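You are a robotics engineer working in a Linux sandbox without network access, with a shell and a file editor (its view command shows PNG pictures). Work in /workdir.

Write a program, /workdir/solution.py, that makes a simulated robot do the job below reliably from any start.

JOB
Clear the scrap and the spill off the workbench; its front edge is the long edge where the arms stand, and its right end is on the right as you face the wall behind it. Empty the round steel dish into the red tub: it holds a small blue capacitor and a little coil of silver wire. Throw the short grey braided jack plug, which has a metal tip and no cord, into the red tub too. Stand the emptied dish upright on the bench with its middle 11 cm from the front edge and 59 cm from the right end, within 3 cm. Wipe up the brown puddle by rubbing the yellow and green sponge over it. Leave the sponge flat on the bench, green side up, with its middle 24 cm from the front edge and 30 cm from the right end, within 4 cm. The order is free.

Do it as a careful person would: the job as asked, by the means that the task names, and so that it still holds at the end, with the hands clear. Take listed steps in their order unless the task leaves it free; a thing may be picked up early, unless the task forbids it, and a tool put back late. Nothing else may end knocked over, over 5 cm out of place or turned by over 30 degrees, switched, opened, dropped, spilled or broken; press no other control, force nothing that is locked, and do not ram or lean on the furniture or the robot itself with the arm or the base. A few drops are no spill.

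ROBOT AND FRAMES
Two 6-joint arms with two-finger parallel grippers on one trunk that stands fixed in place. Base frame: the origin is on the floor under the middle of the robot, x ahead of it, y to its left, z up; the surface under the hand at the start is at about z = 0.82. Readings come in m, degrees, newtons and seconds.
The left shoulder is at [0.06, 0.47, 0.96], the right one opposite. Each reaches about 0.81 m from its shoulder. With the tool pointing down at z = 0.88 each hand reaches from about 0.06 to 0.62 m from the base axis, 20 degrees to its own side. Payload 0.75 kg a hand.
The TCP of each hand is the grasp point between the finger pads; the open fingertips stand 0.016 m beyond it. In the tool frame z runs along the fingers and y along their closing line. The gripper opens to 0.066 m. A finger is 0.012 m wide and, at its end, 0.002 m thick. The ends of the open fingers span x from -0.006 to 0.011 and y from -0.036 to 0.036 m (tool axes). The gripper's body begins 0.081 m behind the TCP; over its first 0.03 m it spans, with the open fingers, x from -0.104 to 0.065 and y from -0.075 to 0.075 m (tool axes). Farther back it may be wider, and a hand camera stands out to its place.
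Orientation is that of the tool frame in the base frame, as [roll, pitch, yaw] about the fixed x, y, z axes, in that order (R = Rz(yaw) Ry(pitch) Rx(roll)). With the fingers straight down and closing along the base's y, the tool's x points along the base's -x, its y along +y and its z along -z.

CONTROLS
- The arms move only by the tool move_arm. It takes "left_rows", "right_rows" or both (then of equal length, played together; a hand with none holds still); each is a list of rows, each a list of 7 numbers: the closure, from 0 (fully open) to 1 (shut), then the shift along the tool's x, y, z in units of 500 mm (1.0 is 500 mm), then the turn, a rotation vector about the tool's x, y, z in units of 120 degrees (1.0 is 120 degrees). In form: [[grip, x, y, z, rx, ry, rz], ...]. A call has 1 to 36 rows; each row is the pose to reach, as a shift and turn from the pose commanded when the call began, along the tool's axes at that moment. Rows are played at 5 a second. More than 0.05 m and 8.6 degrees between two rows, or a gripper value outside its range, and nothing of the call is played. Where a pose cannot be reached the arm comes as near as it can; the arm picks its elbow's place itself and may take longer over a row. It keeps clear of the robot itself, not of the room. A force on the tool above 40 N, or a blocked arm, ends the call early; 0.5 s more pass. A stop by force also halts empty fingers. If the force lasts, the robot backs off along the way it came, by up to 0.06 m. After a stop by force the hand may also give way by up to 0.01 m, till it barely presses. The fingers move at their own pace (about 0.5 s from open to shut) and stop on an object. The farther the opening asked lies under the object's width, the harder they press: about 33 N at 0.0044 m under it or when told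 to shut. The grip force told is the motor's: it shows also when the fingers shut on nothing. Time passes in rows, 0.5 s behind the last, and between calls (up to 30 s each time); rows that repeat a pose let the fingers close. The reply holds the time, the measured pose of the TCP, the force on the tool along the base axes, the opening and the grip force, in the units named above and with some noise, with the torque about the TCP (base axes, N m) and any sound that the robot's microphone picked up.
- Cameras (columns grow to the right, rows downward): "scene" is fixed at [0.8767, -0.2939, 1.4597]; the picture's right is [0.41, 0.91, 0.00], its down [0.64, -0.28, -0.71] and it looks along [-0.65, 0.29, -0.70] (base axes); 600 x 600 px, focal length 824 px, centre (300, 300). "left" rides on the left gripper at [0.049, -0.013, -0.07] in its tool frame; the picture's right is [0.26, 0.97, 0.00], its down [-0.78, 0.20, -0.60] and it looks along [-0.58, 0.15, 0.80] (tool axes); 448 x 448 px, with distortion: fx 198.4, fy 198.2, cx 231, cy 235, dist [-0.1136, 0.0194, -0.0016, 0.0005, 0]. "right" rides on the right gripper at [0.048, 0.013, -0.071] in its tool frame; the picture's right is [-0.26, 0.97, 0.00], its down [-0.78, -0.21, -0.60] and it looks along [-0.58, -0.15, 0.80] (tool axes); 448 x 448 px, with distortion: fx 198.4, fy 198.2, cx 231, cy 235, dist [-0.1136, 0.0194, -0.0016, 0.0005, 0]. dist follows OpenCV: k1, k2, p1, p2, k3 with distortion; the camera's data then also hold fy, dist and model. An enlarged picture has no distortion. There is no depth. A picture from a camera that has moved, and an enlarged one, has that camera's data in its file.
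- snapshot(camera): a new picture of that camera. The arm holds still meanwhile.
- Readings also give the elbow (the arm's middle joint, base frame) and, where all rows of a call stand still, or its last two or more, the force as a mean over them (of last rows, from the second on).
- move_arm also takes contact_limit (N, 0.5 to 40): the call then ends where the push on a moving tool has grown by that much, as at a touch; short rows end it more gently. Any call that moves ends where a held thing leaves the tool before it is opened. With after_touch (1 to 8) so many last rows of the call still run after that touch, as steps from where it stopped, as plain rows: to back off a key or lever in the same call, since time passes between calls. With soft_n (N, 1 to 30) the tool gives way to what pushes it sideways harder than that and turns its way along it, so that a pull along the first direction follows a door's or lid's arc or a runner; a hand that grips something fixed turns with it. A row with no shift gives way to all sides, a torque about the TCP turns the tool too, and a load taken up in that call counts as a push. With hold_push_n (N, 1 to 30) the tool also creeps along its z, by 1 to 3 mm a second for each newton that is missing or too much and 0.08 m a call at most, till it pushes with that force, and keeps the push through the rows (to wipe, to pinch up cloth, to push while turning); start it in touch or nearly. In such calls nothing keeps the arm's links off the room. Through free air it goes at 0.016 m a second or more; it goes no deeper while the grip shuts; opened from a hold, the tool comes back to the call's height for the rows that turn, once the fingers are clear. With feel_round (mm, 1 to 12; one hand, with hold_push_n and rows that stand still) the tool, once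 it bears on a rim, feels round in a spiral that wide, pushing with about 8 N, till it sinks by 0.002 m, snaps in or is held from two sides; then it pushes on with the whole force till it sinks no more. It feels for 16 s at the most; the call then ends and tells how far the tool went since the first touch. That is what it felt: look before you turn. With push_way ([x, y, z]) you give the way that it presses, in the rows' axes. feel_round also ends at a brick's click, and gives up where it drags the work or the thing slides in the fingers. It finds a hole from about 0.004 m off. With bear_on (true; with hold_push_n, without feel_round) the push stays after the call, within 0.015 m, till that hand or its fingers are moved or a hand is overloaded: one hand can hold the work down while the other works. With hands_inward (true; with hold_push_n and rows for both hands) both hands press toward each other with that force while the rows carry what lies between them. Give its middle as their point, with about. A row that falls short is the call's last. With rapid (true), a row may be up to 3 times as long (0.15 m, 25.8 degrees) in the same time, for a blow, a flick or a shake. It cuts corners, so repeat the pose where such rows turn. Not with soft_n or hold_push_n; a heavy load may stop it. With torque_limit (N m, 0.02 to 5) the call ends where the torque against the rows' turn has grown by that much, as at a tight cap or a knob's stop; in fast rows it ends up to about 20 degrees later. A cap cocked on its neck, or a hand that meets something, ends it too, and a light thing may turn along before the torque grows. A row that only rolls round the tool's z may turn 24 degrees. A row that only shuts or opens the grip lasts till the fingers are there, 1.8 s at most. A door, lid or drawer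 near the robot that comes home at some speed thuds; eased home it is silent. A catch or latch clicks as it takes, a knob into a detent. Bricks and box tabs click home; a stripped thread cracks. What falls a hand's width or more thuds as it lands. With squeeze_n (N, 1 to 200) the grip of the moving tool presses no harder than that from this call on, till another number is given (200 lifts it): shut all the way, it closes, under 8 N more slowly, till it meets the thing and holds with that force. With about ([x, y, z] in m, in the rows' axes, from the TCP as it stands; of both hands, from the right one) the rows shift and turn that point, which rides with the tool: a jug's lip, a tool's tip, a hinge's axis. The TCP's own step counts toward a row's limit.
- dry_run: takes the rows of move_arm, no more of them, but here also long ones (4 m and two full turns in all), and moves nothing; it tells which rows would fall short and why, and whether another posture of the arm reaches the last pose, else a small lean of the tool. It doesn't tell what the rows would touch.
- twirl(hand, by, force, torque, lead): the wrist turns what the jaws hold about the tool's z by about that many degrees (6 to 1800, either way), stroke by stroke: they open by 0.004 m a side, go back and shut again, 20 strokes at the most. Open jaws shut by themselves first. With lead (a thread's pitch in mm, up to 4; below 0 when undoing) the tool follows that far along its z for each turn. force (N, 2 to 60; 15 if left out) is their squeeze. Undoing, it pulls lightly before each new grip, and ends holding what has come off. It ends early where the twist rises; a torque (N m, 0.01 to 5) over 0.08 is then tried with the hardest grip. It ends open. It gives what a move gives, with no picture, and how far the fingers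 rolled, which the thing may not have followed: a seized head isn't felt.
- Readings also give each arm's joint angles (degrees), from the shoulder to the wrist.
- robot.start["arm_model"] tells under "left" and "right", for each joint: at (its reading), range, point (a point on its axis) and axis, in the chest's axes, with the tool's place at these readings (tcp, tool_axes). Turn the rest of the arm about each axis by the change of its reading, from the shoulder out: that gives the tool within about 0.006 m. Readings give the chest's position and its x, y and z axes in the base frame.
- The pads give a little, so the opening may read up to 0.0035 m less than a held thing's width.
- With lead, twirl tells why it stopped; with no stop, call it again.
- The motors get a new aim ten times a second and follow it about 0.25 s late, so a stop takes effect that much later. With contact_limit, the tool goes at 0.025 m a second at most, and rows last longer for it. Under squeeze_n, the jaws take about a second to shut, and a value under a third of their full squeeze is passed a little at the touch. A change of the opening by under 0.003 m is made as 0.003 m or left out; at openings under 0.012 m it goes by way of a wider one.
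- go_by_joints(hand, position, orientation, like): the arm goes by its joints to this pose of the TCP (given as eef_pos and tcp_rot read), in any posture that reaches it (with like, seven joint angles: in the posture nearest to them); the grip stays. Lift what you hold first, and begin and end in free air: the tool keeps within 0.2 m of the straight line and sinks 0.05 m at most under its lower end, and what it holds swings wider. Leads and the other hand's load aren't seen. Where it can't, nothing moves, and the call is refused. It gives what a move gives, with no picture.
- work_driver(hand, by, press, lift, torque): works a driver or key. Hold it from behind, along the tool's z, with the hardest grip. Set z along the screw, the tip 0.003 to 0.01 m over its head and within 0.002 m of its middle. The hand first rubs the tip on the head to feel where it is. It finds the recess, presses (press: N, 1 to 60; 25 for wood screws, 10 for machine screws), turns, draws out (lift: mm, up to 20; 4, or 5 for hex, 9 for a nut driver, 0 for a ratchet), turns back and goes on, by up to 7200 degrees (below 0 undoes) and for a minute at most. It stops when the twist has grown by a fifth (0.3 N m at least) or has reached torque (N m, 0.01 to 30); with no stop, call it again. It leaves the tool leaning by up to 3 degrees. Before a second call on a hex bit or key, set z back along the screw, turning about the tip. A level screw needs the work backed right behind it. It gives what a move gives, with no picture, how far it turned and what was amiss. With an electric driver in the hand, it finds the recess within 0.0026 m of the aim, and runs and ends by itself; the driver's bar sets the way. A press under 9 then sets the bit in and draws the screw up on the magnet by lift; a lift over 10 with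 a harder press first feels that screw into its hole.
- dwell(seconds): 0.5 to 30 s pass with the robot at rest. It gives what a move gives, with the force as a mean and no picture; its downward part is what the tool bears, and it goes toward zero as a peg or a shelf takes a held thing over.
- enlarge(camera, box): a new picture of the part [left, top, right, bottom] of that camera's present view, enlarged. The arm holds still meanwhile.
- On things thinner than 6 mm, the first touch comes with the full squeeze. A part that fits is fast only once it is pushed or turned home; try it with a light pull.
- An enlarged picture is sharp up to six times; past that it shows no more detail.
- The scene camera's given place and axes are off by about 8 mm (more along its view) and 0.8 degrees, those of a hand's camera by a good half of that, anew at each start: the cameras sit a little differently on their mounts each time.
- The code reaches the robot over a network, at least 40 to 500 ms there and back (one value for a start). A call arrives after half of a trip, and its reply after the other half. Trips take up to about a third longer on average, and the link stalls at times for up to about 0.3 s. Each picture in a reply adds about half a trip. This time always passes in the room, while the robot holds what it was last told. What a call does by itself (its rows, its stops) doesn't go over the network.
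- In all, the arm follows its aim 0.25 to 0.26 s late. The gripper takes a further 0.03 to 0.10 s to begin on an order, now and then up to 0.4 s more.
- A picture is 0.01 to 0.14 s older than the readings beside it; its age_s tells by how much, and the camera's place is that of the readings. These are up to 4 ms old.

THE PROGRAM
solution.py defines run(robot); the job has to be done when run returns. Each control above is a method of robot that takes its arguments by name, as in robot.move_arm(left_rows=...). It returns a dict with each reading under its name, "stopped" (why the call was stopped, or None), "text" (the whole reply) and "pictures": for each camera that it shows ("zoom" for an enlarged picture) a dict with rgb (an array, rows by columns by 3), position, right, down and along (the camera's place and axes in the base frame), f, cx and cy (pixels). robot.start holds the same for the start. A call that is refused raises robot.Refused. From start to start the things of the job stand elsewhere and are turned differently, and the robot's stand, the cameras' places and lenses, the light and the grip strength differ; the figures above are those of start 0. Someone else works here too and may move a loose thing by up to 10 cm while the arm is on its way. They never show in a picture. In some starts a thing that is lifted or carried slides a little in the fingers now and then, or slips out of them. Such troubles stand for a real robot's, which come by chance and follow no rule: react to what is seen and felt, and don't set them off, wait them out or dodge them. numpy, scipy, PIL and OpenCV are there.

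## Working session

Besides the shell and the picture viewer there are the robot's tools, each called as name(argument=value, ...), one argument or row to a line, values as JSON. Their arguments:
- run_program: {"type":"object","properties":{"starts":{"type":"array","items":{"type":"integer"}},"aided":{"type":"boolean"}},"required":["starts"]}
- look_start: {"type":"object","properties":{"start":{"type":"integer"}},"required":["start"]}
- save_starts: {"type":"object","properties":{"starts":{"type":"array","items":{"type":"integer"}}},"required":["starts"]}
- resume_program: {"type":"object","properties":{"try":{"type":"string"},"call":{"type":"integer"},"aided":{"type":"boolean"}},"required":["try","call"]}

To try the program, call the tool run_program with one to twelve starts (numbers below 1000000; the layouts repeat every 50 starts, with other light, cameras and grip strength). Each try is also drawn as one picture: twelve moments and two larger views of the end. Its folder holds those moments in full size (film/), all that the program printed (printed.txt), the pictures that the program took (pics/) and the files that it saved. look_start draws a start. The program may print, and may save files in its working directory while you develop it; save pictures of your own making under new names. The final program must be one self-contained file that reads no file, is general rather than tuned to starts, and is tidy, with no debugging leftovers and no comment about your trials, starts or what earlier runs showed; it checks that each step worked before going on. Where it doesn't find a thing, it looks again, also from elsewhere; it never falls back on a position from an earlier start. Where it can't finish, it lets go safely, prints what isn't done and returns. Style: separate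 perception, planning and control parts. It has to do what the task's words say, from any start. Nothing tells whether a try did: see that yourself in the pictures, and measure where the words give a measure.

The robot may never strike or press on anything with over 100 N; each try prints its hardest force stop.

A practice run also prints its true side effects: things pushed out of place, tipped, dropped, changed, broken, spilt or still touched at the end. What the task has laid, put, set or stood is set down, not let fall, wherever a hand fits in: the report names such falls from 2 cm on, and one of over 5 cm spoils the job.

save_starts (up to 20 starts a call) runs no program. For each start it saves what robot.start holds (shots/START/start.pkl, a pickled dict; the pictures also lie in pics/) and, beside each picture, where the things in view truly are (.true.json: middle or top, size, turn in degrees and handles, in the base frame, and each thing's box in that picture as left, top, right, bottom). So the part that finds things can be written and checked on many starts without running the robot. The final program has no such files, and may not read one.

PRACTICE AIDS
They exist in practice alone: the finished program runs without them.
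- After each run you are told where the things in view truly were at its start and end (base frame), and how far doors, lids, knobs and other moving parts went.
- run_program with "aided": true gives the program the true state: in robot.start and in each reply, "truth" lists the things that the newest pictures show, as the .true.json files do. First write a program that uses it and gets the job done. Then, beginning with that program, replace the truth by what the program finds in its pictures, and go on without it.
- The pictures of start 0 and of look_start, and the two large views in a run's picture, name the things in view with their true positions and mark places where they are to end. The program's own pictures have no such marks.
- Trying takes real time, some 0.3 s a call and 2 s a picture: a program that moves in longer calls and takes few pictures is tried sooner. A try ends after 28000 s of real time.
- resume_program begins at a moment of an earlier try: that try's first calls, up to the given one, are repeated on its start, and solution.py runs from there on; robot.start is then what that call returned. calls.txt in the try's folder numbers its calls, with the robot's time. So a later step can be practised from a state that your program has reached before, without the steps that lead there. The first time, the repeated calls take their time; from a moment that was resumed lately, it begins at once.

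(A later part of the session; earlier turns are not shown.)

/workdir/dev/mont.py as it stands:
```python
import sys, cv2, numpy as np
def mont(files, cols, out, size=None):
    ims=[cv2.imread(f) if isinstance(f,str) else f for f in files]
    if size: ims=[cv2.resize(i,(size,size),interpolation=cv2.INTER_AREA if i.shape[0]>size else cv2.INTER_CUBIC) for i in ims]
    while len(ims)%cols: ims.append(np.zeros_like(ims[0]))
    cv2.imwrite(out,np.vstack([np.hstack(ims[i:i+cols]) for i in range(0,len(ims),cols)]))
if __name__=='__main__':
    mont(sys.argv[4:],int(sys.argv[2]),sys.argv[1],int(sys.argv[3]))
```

```bash
cd /workdir; grep -n "PRINT" runs/051_start731/notes.txt | head -30; n=$(grep -n "missed the sponge" runs/051_start731/notes.txt | head -1 | cut -d: -f1); sed -n "$((n-70)),$((n+5))p" runs/051_start731/notes.txt | cut -c1-220
```

```text
117: 97 242.4 PRINT empty_dish: the left arm refused a move: row 1 steps farther than a row can; nothing moved
165:141 364.0 PRINT empty_dish: the left arm refused a move: row 1 steps farther than a row can; nothing moved
292:234 546.1 PRINT gather_coil: the coil is out of sight
340:268 604.7 PRINT gather_coil: the coil is out of sight
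387:301 662.3 PRINT gather_coil: the coil is out of sight
415:322 702.7 PRINT wipe: the fingers missed the sponge
611:462 1044.2 PRINT wipe: the sponge is nowhere to be seen
805:600 1375.1 PRINT wipe: the sponge is nowhere to be seen
999:738 1705.6 PRINT lay_sponge: the sponge is nowhere to be seen
1193:876 2024.3 PRINT lay_sponge: the sponge is nowhere to be seen
1387:1014 2337.9 PRINT lay_sponge: the sponge is nowhere to be seen
1532:1117 2555.8 PRINT gather_coil: there is no way to bring the coil to the tub
2052:1497 3499.6 PRINT gather_coil: the coil is nowhere to be seen
2246:1635 3880.5 PRINT wipe: the sponge is nowhere to be seen
2440:1773 4257.9 PRINT wipe: the sponge is nowhere to be seen
2634:1911 4636.4 PRINT wipe: the sponge is nowhere to be seen
2828:2049 5019.7 PRINT lay_sponge: the sponge is nowhere to be seen
3022:2187 5413.6 PRINT lay_sponge: the sponge is nowhere to be seen
3216:2325 5797.9 PRINT lay_sponge: the sponge is nowhere to be seen
3315:2395 5994.5 PRINT Not done: the coil is not seen in the tub; the puddle is not wiped up; the sponge doesn't lie green side up at its place.
273 617.5 find tub [Thing(0.5129 0.1042 89.3)] true [[0.512, 0.105, 0.847], 179, 0]
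273 617.5 find dish [Thing(0.4017 0.1008 0.0)] true [[0.4, 0.1, 0.834], -65, 0]
273 617.5 find sponge [Thing(0.4980 -0.1718 173.9)] true [[0.497, -0.172, 0.836], None, None]
274 617.5 find_stains 7696 1
274 617.5 #### STEP gather_coil
274 617.5 plan_view 0.3817 left Pose([0.5268 0.1379 0.9373] yaw 82.6 tilt 20.0)
274 617.5 route 0.5509 1.1
276 627.6     moved left Pose([0.5268 0.1379 0.9373] yaw 82.6 tilt 20.0) err [ 0.2 -2.8  1.2] [-0.3 -0.  -0.1] F [-15.4, 11.7, -1.2] w 0.066
277 627.6   look left 73 Pose([0.5275 0.1348 0.9389] yaw 82.4 tilt 20.0) [ 0.9 -3.2 -0.8] [ 0.7 -0.9  2.4]
278 630.6     moved left Pose([0.5268 0.1379 0.9373] yaw 82.6 tilt 20.0) err [ 1.4 -0.   0.4] [ 0.1 -0.3  0. ] F [20.3, -14.3, 1] w 0.066
279 630.6   look left 72 Pose([0.5286 0.1377 0.9378] yaw 82.6 tilt 20.2) [ 1.3 -3.4 -0.7] [ 0.7 -0.9  2.4]
279 630.6 find tub [Thing(0.5131 0.1048 179.1)] true [[0.512, 0.105, 0.847], 179, 0]
280 630.6 tub_contents {'capacitor', 'plug'}
280 630.6 plan_view 0.2656 left Pose([0.543  0.1647 0.9822] yaw 63.7 tilt 20.0)
280 630.6 route 0.5244 0.9822
281 635.9     moved left Pose([0.543  0.1647 0.9822] yaw 63.7 tilt 20.0) err [-0.   0.3  1.4] [-0.4  0.3  0.5] F [-1.2, -0.8, -9] w 0.066
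282 635.9   look left 75 Pose([0.5419 0.1654 0.9831] yaw 64.6 tilt 20.2) [ 0.3 -3.  -1.2] [ 0.5 -1.   2.4]
283 638.3     moved left Pose([0.543  0.1647 0.9822] yaw 63.7 tilt 20.0) err [1.4 0.3 0.2] [-0.2  0.   0. ] F [-20.4, 12.5, -5.6] w 0.066
284 638.3   look left 73 Pose([0.5442 0.1648 0.9823] yaw 63.8 tilt 20.2) [ 0.2 -3.2 -1.3] [ 0.5 -1.   2.5]
284 638.3 find tub [Thing(0.5130 0.1051 89.3)] true [[0.512, 0.105, 0.847], 179, 0]
285 638.3 tub_contents {'capacitor', 'plug'}
285 638.3 route 0.6494 1.1
287 647.5     moved left Pose([0.2192 0.311  1.1   ] yaw -45.0 tilt 0.0) err [ 0.4  0.9 -0.9] [-0.1 -0.1  0.1] F [8.6, -6.2, 5.8] w 0.066
288 647.5 find coil [Thing(0.4974 -0.1133 0.0)] true [[0.497, -0.116, 0.823], -12, 0]
289 647.5 find coil [Thing(0.4973 -0.1130 0.0)] true [[0.497, -0.116, 0.823], -12, 0]
290 647.5 find tub [Thing(0.5130 0.1042 89.2)] true [[0.512, 0.105, 0.847], 179, 0]
291 647.5 find coil [Thing(0.4975 -0.1128 0.0)] true [[0.497, -0.116, 0.823], -12, 0]
292 647.5 find coil [Thing(0.4973 -0.1131 0.0)] true [[0.497, -0.116, 0.823], -12, 0]
292 647.5 plan_drop 1.622 Pose([0.51   0.1066 0.8821] yaw -38.9 tilt 20.0)
292 647.5 plan_drop 408 Pose([0.513  0.1042 0.881 ] yaw 51.7 tilt 0.0)
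292 647.5 plan_pinch right 17.79 Pose([ 0.     -0.0019  0.0159] yaw 90.0 tilt 12.0)
292 647.5 route 0.6381 1.102
294 658.3     moved right Pose([ 0.4973 -0.1149  0.9009] yaw 90.0 tilt 12.0) err [0.  1.8 3. ] [ 0.5 -0.3  0.4] F [3.4, 2.5, 6.3] w 0.0348
295 658.3   look right 71 Pose([ 0.4975 -0.1134  0.9039] yaw -269.7 tilt 12.5) [ 1.2 -3.4 -2.1] [-0.4 -0.4  3. ]
295 658.3 find coil NONE true [[0.497, -0.116, 0.823], -12, 0]
296 658.3 find coil [Thing(0.4988 -0.1140 0.0)] true [[0.497, -0.116, 0.823], -12, 0]
297 658.3 find coil [Thing(0.4974 -0.1131 0.0)] true [[0.497, -0.116, 0.823], -12, 0]
298 662.3     moved right Pose([ 0.4974 -0.115   0.8709] yaw 90.0 tilt 12.0) err [ 0.3 -0.8 -0. ] [ 0.2  0.1 -0.2] F [4.1, 4, 6.3] w 0.0348
299 662.3   look right 70 Pose([ 0.4975 -0.1154  0.8709] yaw 89.9 tilt 12.2) [ 1.  -3.  -2.1] [-0.4 -0.3  3.1]
299 662.3 find coil NONE true [[0.497, -0.116, 0.823], -12, 0]
300 662.3 find coil NONE true [[0.497, -0.116, 0.823], -12, 0]
301 662.3 find coil NONE true [[0.497, -0.116, 0.823], -12, 0]
301 662.3 PRINT gather_coil: the coil is out of sight
302 665.5 grip right [0.0548] 0.0546 0.1
303 667.5     moved right Pose([ 0.4957 -0.1172  0.916 ] yaw -270.0 tilt 11.5) err [ 1.7 -0.6 -5.4] [-0.4 -0.2 -0.5] F [-2, -1.2, -9.7] w 0.0546
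303 667.5 route 0.4388 1.1
305 675.2     moved right Pose([ 0.2774 -0.4117  1.1   ] yaw 15.0 tilt 0.0) err [-1.5  0.8 -0. ] [-0.1 -0.5 -0.4] F [5.4, 3.3, -2.3] w 0.0657
306 675.2 find tub [Thing(0.5129 0.1043 89.3)] true [[0.512, 0.105, 0.847], 179, 0]
306 675.2 find dish [Thing(0.4017 0.1008 0.0)] true [[0.4, 0.1, 0.834], -65, 0]
306 675.2 find sponge [Thing(0.4980 -0.1718 173.9)] true [[0.497, -0.172, 0.836], None, None]
307 675.2 find_stains 7702 1
307 675.2 #### STEP wipe
308 675.2 find sponge [Thing(0.4980 -0.1718 173.7)] true [[0.497, -0.172, 0.836], None, None]
308 675.2 plan_straddle right 0.9337 Pose([0.0012 0.008  0.0247] yaw -180.0 tilt 24.0)
308 675.2 route 0.3972 1.1
310 685.6     moved right Pose([ 0.4979 -0.1609  0.9092] yaw -6.3 tilt 29.7) err [ 0.2 -1.6  0.1] [ 0.  -0.2  0.1] F [-6.2, -7.3, 2] w 0.0657
311 685.6   look right 77 Pose([ 0.4966 -0.1615  0.9103] yaw -6.8 tilt 29.6) [-0.5 -2.1 -1.2] [-1.7  1.2  2.1]
311 685.6 find sponge [Thing(0.4977 -0.1718 173.6)] true [[0.497, -0.172, 0.836], None, None]
312 689.0     moved right Pose([ 0.4977 -0.1609  0.8822] yaw -6.4 tilt 29.7) err [0.2 2.7 3.5] [0.1 0.1 0.1] F [3.3, 4.3, 7.2] w 0.0657
313 689.8     moved right Pose([ 0.4977 -0.1609  0.8822] yaw -6.4 tilt 29.7) err [ 0.5 -0.7 -3.2] [-0.1  0.1  0.1] F [10.1, 12.3, 2.4] w 0.0657
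314 690.7     moved right Pose([ 0.4977 -0.1609  0.8822] yaw -6.4 tilt 29.7) err [-1.3 -0.2 -1.3] [-0.3  0.1 -0.3] F [1.1, 0.6, -8.7] w 0.0657
315 690.7   look right 79 Pose([ 0.4966 -0.1613  0.8805] yaw -6.7 tilt 29.9) [-0.3 -2.3 -1.6] [-1.8  1.1  2.2]
315 690.7 find sponge [Thing(0.4974 -0.1718 173.8)] true [[0.497, -0.172, 0.836], None, None]
316 693.4     moved right Pose([ 0.4974 -0.1609  0.8652] yaw -6.2 tilt 29.7) err [ 2.1 -0.1  2. ] [ 0.2 -0.5  0.1] F [3.2, 5.1, 5.9] w 0.0657
317 694.2     moved right Pose([ 0.4974 -0.1609  0.8652] yaw -6.2 tilt 29.7) err [-1.6  0.   0. ] [-0.1  0.3 -0.1] F [-1.5, -1.3, 3.6] w 0.0657
318 698.9     moved right Pose([ 0.4953 -0.1797  0.8447] yaw -6.2 tilt 24.0) err [ 1.4 -2.  -2.2] [-0.  -0.   0.3] F [4, 3.1, 6.5] w 0.0657
319 699.7     moved right Pose([ 0.4953 -0.1797  0.8447] yaw -6.2 tilt 24.0) err [-1.7  0.4 -1.1] [-0.3  0.4 -0.3] F [-6.2, -6.5, -2] w 0.0657
320 700.5     moved right Pose([ 0.4953 -0.1797  0.8447] yaw -6.2 tilt 24.0) err [ 1.   0.1 -0.6] [-0.2 -0.2  0. ] F [13.3, 13.3, -2.8] w 0.0657
321 700.5   look right NOT LOCATED Pose([ 0.4964 -0.1796  0.8441] yaw -6.2 tilt 24.3) [-0.3 -2.3 -1.6] [-1.8  1.1  2.2]
322 702.7 grip right [0.042] 0.0417 0.1
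322 702.7 PRINT wipe: the fingers missed the sponge
323 704.5 grip right [0.0617] 0.0618 0
324 707.2     moved right Pose([ 0.496  -0.1802  0.916 ] yaw -5.8 tilt 24.2) err [-0.3  0.5 -5.2] [-0.1  0.4  0. ] F [-1.4, 0.5, -9.2] w 0.0618
324 707.2 route 0.384 1.1
326 714.3     moved right Pose([ 0.2774 -0.4117  1.1   ] yaw 15.0 tilt 0.0) err [ 0.6 -0.4 -1.4] [-0.   0.1  0.1] F [2.2, 1.4, -8.7] w 0.0657
327 714.3 find tub [Thing(0.5130 0.1043 179.4)] true [[0.512, 0.105, 0.847], 179, 0]
```

```bash
cd /workdir; cat src/40_job.py
```

```text
# ---------------------------------------------------------------- the job: getting about and finding things

SURVEY_PLACES = {"right": [(0.33, -0.16, 1.06), (0.36, -0.33, 1.10), (0.31, -0.44, 1.11)],
                 "left": [(0.35, 0.065, 1.035), (0.38, 0.30, 1.04)]}
SEARCH_PLACES = [np.array(place) for place in product((0.30, 0.46), (-0.2, 0.02, 0.24))]
SEARCH_RADIUS = 0.14
FINDERS = {"tub": find_tubs, "dish": find_dishes, "sponge": find_sponges,
           "plug": find_plugs, "capacitor": find_capacitors, "coil": find_coils}
LARGE = ("tub", "dish", "sponge")
SCRAP = ("plug", "capacitor", "coil")
SCRAP_DEPTH = 0.35  # what lies farther from the front edge is not taken for scrap
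WORK_DEPTH = 0.39  # the same for the large things


class Workcell:
    """The robot at the bench: what it knows of the things, how it finds them and how it gets about."""

    def __init__(self, robot):
        readings = dict(robot.start)
        self.hands = {name: Hand(robot, readings, name) for name in HANDS}
        self.arms = {name: hand.arm for name, hand in self.hands.items()}
        self.cameras = Cameras(robot)
        self.parked = {name: plan_park(arm, self.cameras.scene_pose.p) for name, arm in self.arms.items()}
        self.survey_shots = []
        self.edges = None
        self.things = {}  # those that rest on the bench, as last seen
        self.lifted = set()  # the names of those that a hand has taken at some time
        self.clutter = []  # the small things that lie about as they did before the work began

    def room(self, *without):
        return Room(keep_out(self.edges)).plus(*(thing for name, thing in self.things.items() if name not in without))

    def travel(self, hand, goal):
        load = hand.load.points if hand.load else None
        _, path = route(hand.arm, self.room(), hand.pose, goal, hand.aimed_opening, load)
        hand.follow(path, 0.012 if hand.load else 0.02)

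    def park(self, but=None):
        """Takes the empty hands out of the way and out of the scene camera's view of the bench."""
        for hand in self.hands.values():
            if hand is not but and not hand.load and distance(hand.pose.p, self.parked[hand.name].p) > 0.05:
                if hand.pose.p[2] < CRUISE_Z:
                    hand.follow([hand.pose.raised(CRUISE_Z - hand.pose.p[2])], 0.008)
                hand.aimed_opening = FULL_OPENING
                self.travel(hand, self.parked[hand.name])

    def survey(self):
        """Calibrates the cameras against each other and finds the bench's edges. Each call adds new views."""
        cameras, shots = self.cameras, self.survey_shots
        aside = len(shots) * np.array([0.003, -0.003, 0.001])
        self.hands["right"].follow([self.hands["right"].pose.raised(max(SAFE_Z - self.hands["right"].pose.p[2], 0))])
        for name, places in SURVEY_PLACES.items():
            hand = self.hands[name]
            for place in places:
                hand.follow([Pose(place + aside, FINGERS_DOWN)], 0.025)
                shots.append((hand, *cameras.glance(hand)))
            hand.follow([self.parked[name]], 0.025)
            views = [view for owner, view, _ in shots if owner is hand]
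            mounts = [calibrate_mount(view, hand.given_mount, hand.opening) for view in views]
            mounts = [mount for mount in mounts if mount is not None] or [hand.given_mount]
            hand.arm.camera = min(mounts, key=lambda mount: sum(distance(mount.p, other.p) for other in mounts))
        scene = cameras.scene()
        cameras.map = BenchMap(scene)
        ties = [(view.at(read @ hand.arm.camera), read.p, cameras.locate(hand, view, read, [(70, 0)]))
                for hand, view, read in shots]
        cameras.scene_pose = adjust_scene_camera(scene, [tie for tie in ties if tie[2] is not None])
        scene = scene.at(cameras.scene_pose)
        cameras.map = BenchMap(scene)
        located = [(hand, cameras.locate(hand, view, read, [(50, 0)])) for hand, view, read in shots]
        located = [(hand, view) for hand, view in located if view is not None]
        if len({hand.name for hand, _ in located}) < len(HANDS):
            raise Failed("a hand's pictures don't match the scene camera's")
        for _, view in located:
            cameras.map.add(view)
        self.edges = find_edges([scene, *(view for _, view in located)])
        if self.edges is None:
            raise Failed("the bench's edges don't show")
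        self.note_clutter(scene)

    def note_clutter(self, scene):
        """Notes the small things that lie about, but not the glints and shadows round the large things of the job."""
        large = Room([self.things[name] for name in LARGE if self.spot(scene, name)])
        scene = self.bare(scene)
        found = [stray[0] for stray in strays(scene, Grid(*WORK_AREA), 0.003)] + find_capacitors(scene, any_shape=True)
        self.clutter = [thing for thing in found if large.gap(thing.pose.p[None]) > 0.02]

    def remove(self, name):
        """Notes that a thing leaves the bench, and returns it."""
        thing = self.things.pop(name)
        self.lifted.add(name)
        self.clutter = [other for other in self.clutter if distance(other.xy, thing.xy) > 0.012]
        return thing

    def bare(self, view):
        """The same view without what the large things cover."""
        return view.hidden_by(*(thing.hull for name, thing in self.things.items() if name in LARGE))

    def lies_free(self, name, thing):
        """Whether scrap lies by itself on the front of the bench. Of what lay there at first, only the plug counts."""
        from_front, from_right = self.edges.measure(thing.xy)
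        is_new = all(distance(thing.xy, old.xy) > 0.012 for old in self.clutter)
        return (0 < from_front < SCRAP_DEPTH and from_right > 0 and self.room(name).gap(thing.pose.p[None]) > 0.003
                and (is_new or (name == "plug" and name not in self.lifted)))

    def find_scrap(self, view, name, near):
        """The likely pieces of scrap in a view. What is seen from afar counts only if it holds up when enlarged."""
        found = FINDERS[name](self.bare(view), near, SEARCH_RADIUS)
        for thing in sorted(found, key=lambda thing: near is not None and distance(thing.xy, near) > 0.015):
            if self.lies_free(name, thing) and distance(view.pose.p, thing.pose.p) < 0.3:
                yield thing
            elif self.lies_free(name, thing):
                yield from FINDERS[name](self.bare(self.cameras.zoom(thing.pose.p, 0.06)), thing.xy, 0.015)

    def spot(self, view, name, anywhere=False):
        """Notes a thing's place if the view shows it about where it was last, or anywhere; says whether it does."""
        known = self.things.get(name)
        near = known.xy if known and not anywhere else None
        for thing in self.find_scrap(view, name, near) if name in SCRAP else FINDERS[name](view, near, SEARCH_RADIUS):
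            if self.edges.measure(thing.xy)[0] < WORK_DEPTH:
                self.things[name] = thing.turned_like(known or thing)
                return True
        return False

    def look_down_on(self, xy, height):
        """The view of a hand's camera from straight over a place."""
        cost, name, pose = plan_view(self.arms, self.room(), xy, height)
        if cost >= FEASIBLE:
            raise Failed("no hand gets there to look")
        hand = self.hands[name]
        self.park(but=hand)
        hand.aimed_opening = FULL_OPENING
        self.travel(hand, pose)
        self.cameras.look(hand)
        hand.follow([pose], 0.008)
        return self.cameras.look(hand)

    def views(self, near=None):
        """Ever more thorough looks at the bench, beginning round a place if one is given."""
        places = SEARCH_PLACES
        if near is not None:
            places = [near, *(place for place in places if distance(place, near) < 0.22)]
        with suppress(Failed):
            self.park()
        yield self.cameras.scene()
        for place in places:
            yield self.cameras.zoom(at_height(place), 0.16)
        for place in places:
            with suppress(Failed):
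                yield self.look_down_on(place, 0.26)

    def search(self, name):
        """Looks for a thing from wherever it takes, and says whether it is found."""
        if name in self.things and any(self.spot(view, name) for view in self.views(self.things[name].xy)):
            return True
        return any(self.spot(view, name, anywhere=True) for view in self.views())

    def seek(self, name):
        if not self.search(name):
            raise Failed(f"the {name} is nowhere to be seen")
        return self.things[name]

    def unmoved(self, hand, name):
        """Looks at a thing from the hand, or else from the scene camera; says whether it is still where it was."""
        cameras, before, load, views = self.cameras, self.things[name], hand.load, []
        for look in (lambda: cameras.look(hand), cameras.scene, lambda: cameras.zoom(at_height(before.xy), 0.16)):
            views.append(look().hidden_by(hand.pose @ load.points) if load else look())
            if self.spot(views[-1], name):
                after = self.things[name]
                return distance(before.xy, after.xy) < 0.01 and abs(after.yaw - before.yaw) < 15
        if name == "tub" and any(shows_corner(view, before) for view in views):
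            return True
        raise Failed(f"the {name} is out of sight")


# ---------------------------------------------------------------- the job: the steps

class Job:
    """Looks at what is left to do and does the first such thing, until nothing is left."""
    TRIES = 6
    TRIES_IN_A_ROW = 3  # then the other steps get their turn, which may clear the way

    def __init__(self, robot):
        self.cell = Workcell(robot)
        self.cameras = self.cell.cameras
        self.in_tub = set()
        self.pours = 0
        self.puddle = None  # the places that it covered at first
        self.stains = None  # the places that are to be wiped
        self.rubbed = False
        self.needed = {self.cell.survey: "the whole job, since the bench could not be surveyed"}  # with what is amiss

    def goal(self, name):
        return self.cell.edges.place(*GOALS[name])

    # ------------------------------------------------------------ taking and leaving things

    def take(self, name, grasp, opening):
        """Goes on to a thing, closes the fingers to this opening and lifts it."""
        cell, hand = self.cell, self.cell.hands[grasp.hand]
        if grasp.cost >= FEASIBLE:
            raise Failed(f"there is no way to take the {name}")
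        cell.park(but=hand)
        hand.aimed_opening = grasp.opening
        cell.travel(hand, cell.things[name].pose @ grasp.stages[0])
        for stage in grasp.stages[1:3]:
            if not cell.unmoved(hand, name):
                raise Moved(f"the {name} is not where it was seen")
            hand.go(cell.things[name].pose @ stage)
        thing = cell.things[name]
        if grasp.stages[3:]:
            hand.go(*(thing.pose @ stage for stage in grasp.stages[3:]), step=0.002, swing=2)
        self.cameras.look(hand)
        hand.set_opening(opening)
        if not hand.holds:
            raise Failed(f"the fingers missed the {name}")
        hand.load = Load(name, cell.remove(name), grasp.grip, USUAL_SAG if name == "dish" else np.zeros(6))
        hand.go(hand.pose.raised(0.024), tolerance=0.005)
        return hand

    def pinch(self, name):
        """Takes a piece of scrap. Where the hand's closer look corrects its place, the grasp is planned anew."""
        cell = self.cell
        for _ in range(3):
            grasp = plan_pinch(cell.arms, cell.room(name, "tub"), cell.things[name], cell.things["tub"])
            with suppress(Moved):
                return self.take(name, grasp, 0.0)
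        raise Failed(f"the {name} keeps moving")

    def measure_grip(self, hand):
        """Learns the hand's true pose and how the dish lies in it."""
        view, load = self.cameras.look(hand), hand.load
        if load.name == "dish":
            load.sag = find_sag(view, self.cameras.tool_in_latest(), load.first_grip, load.sag)

    def lower(self, hand, thing, opening):
        """Sets the load down so that it rests as thing does, and opens the fingers."""
        self.cell.travel(hand, (thing.pose @ hand.load.grip).raised(0.018))
        self.measure_grip(hand)
        with suppress(Stopped):
            hand.go((thing.pose @ hand.load.grip).raised(-0.001), step=0.003)
        if (hand.pose @ hand.load.points)[:, 2].min() > BENCH_Z + 0.012:
            raise Failed(f"the {hand.load.name} doesn't come down to the bench")
        self.cell.things[hand.load.name], hand.load = thing, None
        hand.set_opening(opening)

    def put_down(self, hand, xy, leeway):
        """Leaves the load on a clear place within leeway of xy and takes the hand off it."""
        load, room = hand.load, self.cell.room()
        self.measure_grip(hand)
        thing = Thing(load.origin.shape, clear_place(room, load.origin.shape, xy, leeway))
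        if load.name == "sponge":
            cost, thing, shift = plan_sponge_rest(hand.arm, room, thing.xy, load.grip)
            opening = FULL_OPENING
        else:
            cost, thing = plan_stand(hand.arm, room, thing, load.grip)
            shift, opening = np.zeros(3), hand.opening + 0.018
        if cost >= FEASIBLE:
            raise Failed(f"there is no way to put the {load.name} down there")
        self.lower(hand, thing, opening)
        hand.follow([hand.pose.shifted(shift), hand.pose.shifted(shift).raised(0.045)], 0.004)
        if load.name == "sponge":  # it fills the open jaws, so the fingers feel whether it has come along
            hand.set_opening(SPONGE_GRIP)
            if hand.holds:
                hand.load = replace(load, origin=self.cell.remove("sponge"))
                raise Failed("the sponge clings to the fingers")

    def put_away(self, hand):
        """Leaves the dish or the sponge at its goal, and scrap where both hands reach it."""
        if hand.load.name in GOALS:
            self.put_down(hand, self.goal(hand.load.name), 0.012)
        else:
            self.put_down(hand, np.array([self.cell.edges.place(0.09, 0)[0], 0.0]), 0.06)

    def put_back(self, hand):
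        self.put_down(hand, hand.load.origin.xy, 0.05)

    def let_go(self, hand):
        """Lowers the load where it is until it bears on something, and opens the fingers."""
        with suppress(Stopped):
            hand.follow([hand.pose.raised(BENCH_Z - (hand.pose @ hand.load.points)[:, 2].min())], 0.003)
        hand.set_opening(FULL_OPENING)

    def bring_to_tub(self, hand, plan):
        """Plans the tool's poses for the tub as it then stands, carries the load to the first, and returns them."""
        cell, start = self.cell, hand.pose
        for _ in range(3):
            cost, poses = plan(hand.arm, cell.room("tub"), cell.things["tub"], hand.load)
            if cost >= FEASIBLE:
                raise Failed(f"there is no way to bring the {hand.load.name} to the tub")
            cell.travel(hand, poses[0])
            try:
                unmoved = cell.unmoved(hand, "tub")
            except Failed:  # the hand and its load hide it
                cell.travel(hand, start)
                unmoved = cell.unmoved(hand, "tub")
            if unmoved:
                self.measure_grip(hand)
                cost, adjusted = plan(hand.arm, cell.room("tub"), cell.things["tub"], hand.load)
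                poses = adjusted if cost < FEASIBLE else poses
                cell.travel(hand, poses[0])
                return poses
        raise Failed("the tub keeps moving")

    def inspect_tub(self, *expected):
        """Notes which of the expected things lie in the tub; looks from a second place if one doesn't show."""
        cell = self.cell
        for height, aside in ((0.2, 0.0), (0.24, 0.025)):
            if not self.in_tub >= set(expected):
                cell.spot(cell.look_down_on(cell.things["tub"].xy + (0, aside), height), "tub")
                tub = cell.things["tub"]
                self.in_tub |= tub_contents(self.cameras.zoom(at_height(tub.xy), 0.07), tub) & set(expected)

    def recover(self):
        """After a failed step: puts down what is still held, notes where a lost thing went, and opens the fingers."""
        for hand in self.cell.hands.values():
            for way in (self.put_away, self.put_back, self.let_go):
                with suppress(*TROUBLES):
                    if hand.load and hand.holds:
                        hand.follow([hand.pose.raised(0.015)], 0.005)
                        way(hand)
            if hand.load:
                below = (hand.pose @ hand.load.points).mean(0)[:2]
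                self.cell.things[hand.load.name], hand.load = replace(hand.load.origin, xy=below), None
            if hand.aimed_opening < FULL_OPENING:
                hand.set_opening(min(hand.opening + 0.02, FULL_OPENING))

    # ------------------------------------------------------------ the steps

    def throw(self, name):
        self.cell.seek("tub")
        self.cell.seek(name)
        hand = self.pinch(name)
        over, inside = self.bring_to_tub(hand, lambda arm, room, tub, load: plan_drop(arm, room, tub, load.points))
        hand.follow([inside], 0.006)
        hand.load = None
        hand.set_opening(max(DROP_OPENING, hand.opening + 0.01))
        hand.follow([over], 0.006)
        self.inspect_tub(name)

    def throw_plug(self):
        if "plug" in self.cell.lifted:
            self.inspect_tub("plug")
        if "plug" not in self.in_tub:
            self.throw("plug")

    def gather(self, name):
        """Deals with a thing from the dish that isn't in the tub: it lies on the bench, or else still in the dish."""
        self.inspect_tub(name)
        if name in self.in_tub:
            return
        if self.cell.search(name):
            self.throw(name)
        elif self.pours < 2:
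            self.empty_dish()
        else:
            raise Failed(f"the {name} is nowhere to be seen")

    def gather_capacitor(self):
        self.gather("capacitor")

    def gather_coil(self):
        self.gather("coil")

    def plan_dish(self, pour):
        cell = self.cell
        dish = cell.seek("dish")
        close = self.cameras.zoom(at_height(dish.xy, 0.015), 0.06)
        inside = find_capacitors(close, dish.xy, DISH.corner, floor=0.004, any_shape=True)  # the steel mirrors it
        room, tub = (cell.room("dish", "tub"), cell.things["tub"]) if pour else (cell.room("dish"), None)
        return plan_dish_grasp(cell.arms, room, dish, next(iter(inside), None), self.goal("dish"), tub)

    def empty_dish(self):
        """Pours the dish out over the tub. If that is awkward from where it stands, it goes to its goal first."""
        self.cell.seek("tub")
        grasp = self.plan_dish(pour=True)
        if grasp.cost > EASY and distance(self.cell.things["dish"].xy, self.goal("dish")) > 0.03:
            self.stand_dish()
            grasp = self.plan_dish(pour=True)
        hand = self.take("dish", grasp, 0.0)
        self.measure_grip(hand)
        poses = self.bring_to_tub(hand, lambda arm, room, tub, load: plan_pour(arm, room, tub, load.grip))
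        for part in (poses[:7], poses[7:10], poses[10:]):
            hand.follow(part, 0.008, 3)
            self.cameras.look(hand)
        self.pours += 1
        for part in (poses[8:], poses[:8]):
            hand.follow([pose.raised(0.012) for pose in reversed(part)], 0.012, 5)
            self.cameras.look(hand)
        self.put_away(hand)
        self.inspect_tub("capacitor", "coil")

    def stand_dish(self):
        self.put_away(self.take("dish", self.plan_dish(pour=False), 0.0))

    def take_sponge(self, *errands):
        cell = self.cell
        sponge = cell.seek("sponge")
        return self.take("sponge", plan_straddle(cell.arms, cell.room("sponge"), sponge, errands), SPONGE_GRIP)

    def wipe(self):
        cell = self.cell
        if self.stains is None:
            raise Failed("the puddle is nowhere to be seen")
        round_stains = self.stains[np.argmax(self.stains @ heading(np.arange(0, 360, 90)).T, axis=0)]
        hand = self.take_sponge(0.2 * self.stains.mean(0) + 0.8 * round_stains, self.goal("sponge")[None])
        cost, strokes = plan_wipe(hand.arm, cell.room(), self.stains, hand.load.grip)
        if cost >= FEASIBLE:
            raise Failed("there is no way to rub the sponge over the puddle")
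        cell.travel(hand, strokes[0].raised(0.015))
        self.cameras.look(hand)
        hand.follow([pose.raised(-0.004) for pose in strokes + strokes[::-1]], 0.015)
        self.rubbed = True
        hand.follow([strokes[0].raised(0.018)], 0.006)
        self.put_away(hand)

    def lay_sponge(self):
        self.put_away(self.take_sponge(self.goal("sponge")[None]))

    # ------------------------------------------------------------ the checks

    def check_puddle(self):
        """Says whether the puddle is gone, and notes what is to be wiped: the rests if they are small, or else all."""
        cell = self.cell
        if self.puddle is None:
            patches = (patch for view in cell.views() for patch in find_puddles(cell.bare(view)))
            self.puddle = next((p for p in patches if cell.room().gap(at_height(p.mean(0))[None]) > 0), None)
        if self.puddle is None:
            return False
        middle = self.puddle.mean(0)

        def look_closely():
            return find_stains(cell.bare(self.cameras.zoom(at_height(middle), 0.11)), middle)

        stains, in_sight = look_closely()
        if in_sight < 0.92:
            with suppress(Failed):
                cell.look_down_on(middle, 0.22)
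                stains = np.r_[stains, look_closely()[0]]
                cell.park()
        self.stains = stains if self.rubbed and len(stains) < 1500 else np.r_[self.puddle, stains]
        return len(self.stains) < 70

    def review(self):
        """Looks at the bench and notes the steps that are still needed."""
        cell = self.cell
        with suppress(Failed):
            cell.park()
        scene = self.cameras.scene()
        seen = {name for name in LARGE if cell.spot(scene, name)}
        wiped = self.check_puddle()

        def placed(name, tolerance):
            with suppress(Failed):
                thing = cell.things[name] if name in seen else cell.seek(name)
                return distance(thing.xy, self.goal(name)) < tolerance

        emptied = self.pours > 0 or self.in_tub >= {"capacitor", "coil"}
        astray = {"capacitor", "coil"} - self.in_tub if emptied else set()
        checks = [("plug" in self.in_tub, self.throw_plug, "the jack plug is not seen in the tub"),
                  (emptied, self.empty_dish, "the dish is not emptied"),
                  ("capacitor" not in astray, self.gather_capacitor, "the capacitor is not seen in the tub"),
                  ("coil" not in astray, self.gather_coil, "the coil is not seen in the tub"),
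                  (placed("dish", 0.018), self.stand_dish, "the dish doesn't stand at its place"),
                  (wiped, self.wipe, "the puddle is not wiped up"),
                  (placed("sponge", 0.024), self.lay_sponge, "the sponge doesn't lie green side up at its place")]
        self.needed = {step: amiss for done, step, amiss in checks if not done}

    def attempt(self, step):
        try:
            step()
            return True
        except TROUBLES as trouble:
            print(f"{step.__name__}: {trouble}")
            self.recover()
            return False

    def run(self):
        tries = Counter()
        surveyed = any(self.attempt(self.cell.survey) for _ in range(3))
        while surveyed and any(self.attempt(self.review) for _ in range(3)):
            step = min(self.needed, key=lambda step: tries[step] // self.TRIES_IN_A_ROW, default=None)
            if step is None or tries[step] >= self.TRIES:
                break
            tries[step] += 1
            self.attempt(step)
        print(f"Not done: {'; '.join(self.needed.values())}." if self.needed else "Done.")


def run(robot):
    Job(robot).run()
```

```bash
cd /workdir; cat dev/pm.py; ls runs/051_start731/ runs/051_start731/pics | head -20; ls runs/051_start731/pics | awk -F_ '$1>=0' | sed -n '1,400p' | grep png | tr '\n' ' ' | cut -c1-3000; sed -n 305,328p runs/051_start731/calls.txt | cut -c1-200
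```

```text
import sys,glob,cv2,os
sys.path.insert(0,'/workdir/dev')
from mont import mont
run,a,b=sys.argv[1],int(sys.argv[2]),int(sys.argv[3]); cols=int(sys.argv[4]) if len(sys.argv)>4 else 5; size=int(sys.argv[5]) if len(sys.argv)>5 else 300
fs=[f for f in sorted(glob.glob('/workdir/runs/*%s/pics/*.png'%run)) if a<=int(os.path.basename(f)[:3])<=b]
ims=[]
for f in fs:
    im=cv2.resize(cv2.imread(f),(size,size),interpolation=cv2.INTER_AREA); im=(255*(im/255.)**0.75).astype('uint8'); cv2.putText(im,os.path.basename(f)[:-4],(4,16),0,0.5,(0,255,255),1); ims.append(im)
mont(ims,cols,'/workdir/dev/m1.png')
runs/051_start731/:
calls.txt
film
film.png
log.pkl
notes.txt
pics
printed.txt
solution.py

runs/051_start731/pics:
000_left.json
000_left.png
000_right.json
000_right.png
000_scene.json
000_scene.png
003_right.json
003_right.png
005_right.json
000_left.png 000_right.png 000_scene.png 003_right.png 005_right.png 008_right.png 011_left.png 014_left.png 016_scene.png 017_scene.png 018_scene.png 019_zoom.png 020_scene.png 021_scene.png 022_zoom.png 025_left.png 027_left.png 033_left.png 040_left.png 041_left.png 051_left.png 054_left.png 055_zoom.png 059_scene.png 060_zoom.png 061_scene.png 062_scene.png 063_scene.png 064_zoom.png 065_scene.png 066_zoom.png 070_right.png 073_right.png 075_right.png 080_right.png 084_right.png 094_scene.png 095_zoom.png 099_left.png 1000_zoom.png 1001_zoom.png 1002_zoom.png 1003_zoom.png 1006_right.png 1008_right.png 1010_right.png 1012_right.png 1014_right.png 1016_right.png 101_left.png 1021_left.png 1023_left.png 1026_scene.png 1027_zoom.png 1028_zoom.png 1029_zoom.png 1030_zoom.png 1031_zoom.png 1032_zoom.png 1034_right.png 1036_right.png 103_left.png 1040_left.png 1042_left.png 1044_left.png 1046_left.png 1051_right.png 1053_right.png 1058_left.png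 1060_left.png 1062_left.png 1064_left.png 1067_scene.png 1068_zoom.png 1069_scene.png 1070_zoom.png 1071_zoom.png 1072_zoom.png 1073_zoom.png 1076_right.png 1078_right.png 107_left.png 1080_right.png 1082_right.png 1084_right.png 1086_right.png 1091_left.png 1093_left.png 1096_scene.png 1097_zoom.png 1098_zoom.png 1099_zoom.png 1100_zoom.png 1101_zoom.png 1102_zoom.png 1104_right.png 1106_right.png 1110_left.png 1112_left.png 1114_left.png 1116_left.png 1121_right.png 1123_right.png 1128_left.png 1130_left.png 1132_left.png 1134_left.png 1136_left.png 1138_left.png 1139_zoom.png 1141_left.png 1143_left.png 1144_zoom.png 1147_scene.png 1148_zoom.png 1149_scene.png 1150_scene.png 1151_zoom.png 1154_right.png 1155_scene.png 1156_zoom.png 1158_right.png 1159_scene.png 1160_zoom.png 1164_right.png 1169_right.png 116_left.png 1172_right.png 1181_scene.png 1182_zoom.png 1183_scene.png 1184_zoom.png 1185_zoom.png 1186_zoom.png 1187_zoom.png 1190_right.png 1192_right.png 1194_right.png 1196_right.png 1198_right.png 1200_right.png 1205_left.png 1207_left.png 1210_scene.png 1211_zoom.png 1212_zoom.png 1213_zoom.png 1214_zoom.png 1215_zoom.png 1216_zoom.png 1218_right.png 1220_right.png 1224_left.png 1226_left.png 1228_left.png 122_left.png 1230_left.png 1235_right.png 1237_right.png 1242_left.png 1244_left.png 1246_left.png 1248_left.png 1250_left.png 1252_left.png 1253_zoom.png 1255_left.png 1257_left.png 1258_zoom.png 1261_scene.png 1262_zoom.png 1263_zoom.png 1264_zoom.png 1265_zoom.png 1266_zoom.png 1269_left.png 126_left.png 1271_left.png 1275_right.png 1277_right.png 1281_left.png 1283_left.png 1288_right.png 1290_right.png 1295_left.png 1297_left.png 1300_scene.png 1301_zoom.png 1302_zoom.png 1303_zoom.png 1304_zoom.png 1305_zoom.png 1306_zoom.png 1308_right.png 1310_right.png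 1314_left.png 1316_left.png 1318_left.png 1320_left.png 1325_right.png 
305 675.2 s move_arm
306 675.3 s snapshot
307 676.9 s enlarge
308 677.1 s snapshot
309 683.3 s move_arm
310 685.6 s move_arm
311 685.7 s snapshot
312 689.0 s move_arm
313 689.8 s move_arm
314 690.7 s move_arm
315 690.8 s snapshot
316 693.4 s move_arm
317 694.2 s move_arm
318 698.9 s move_arm
319 699.7 s move_arm
320 700.5 s move_arm
321 700.6 s snapshot
322 702.7 s move_arm
323 704.5 s move_arm
324 707.2 s move_arm
325 712.5 s move_arm
326 714.3 s move_arm
327 714.4 s snapshot
328 716.0 s enlarge
```

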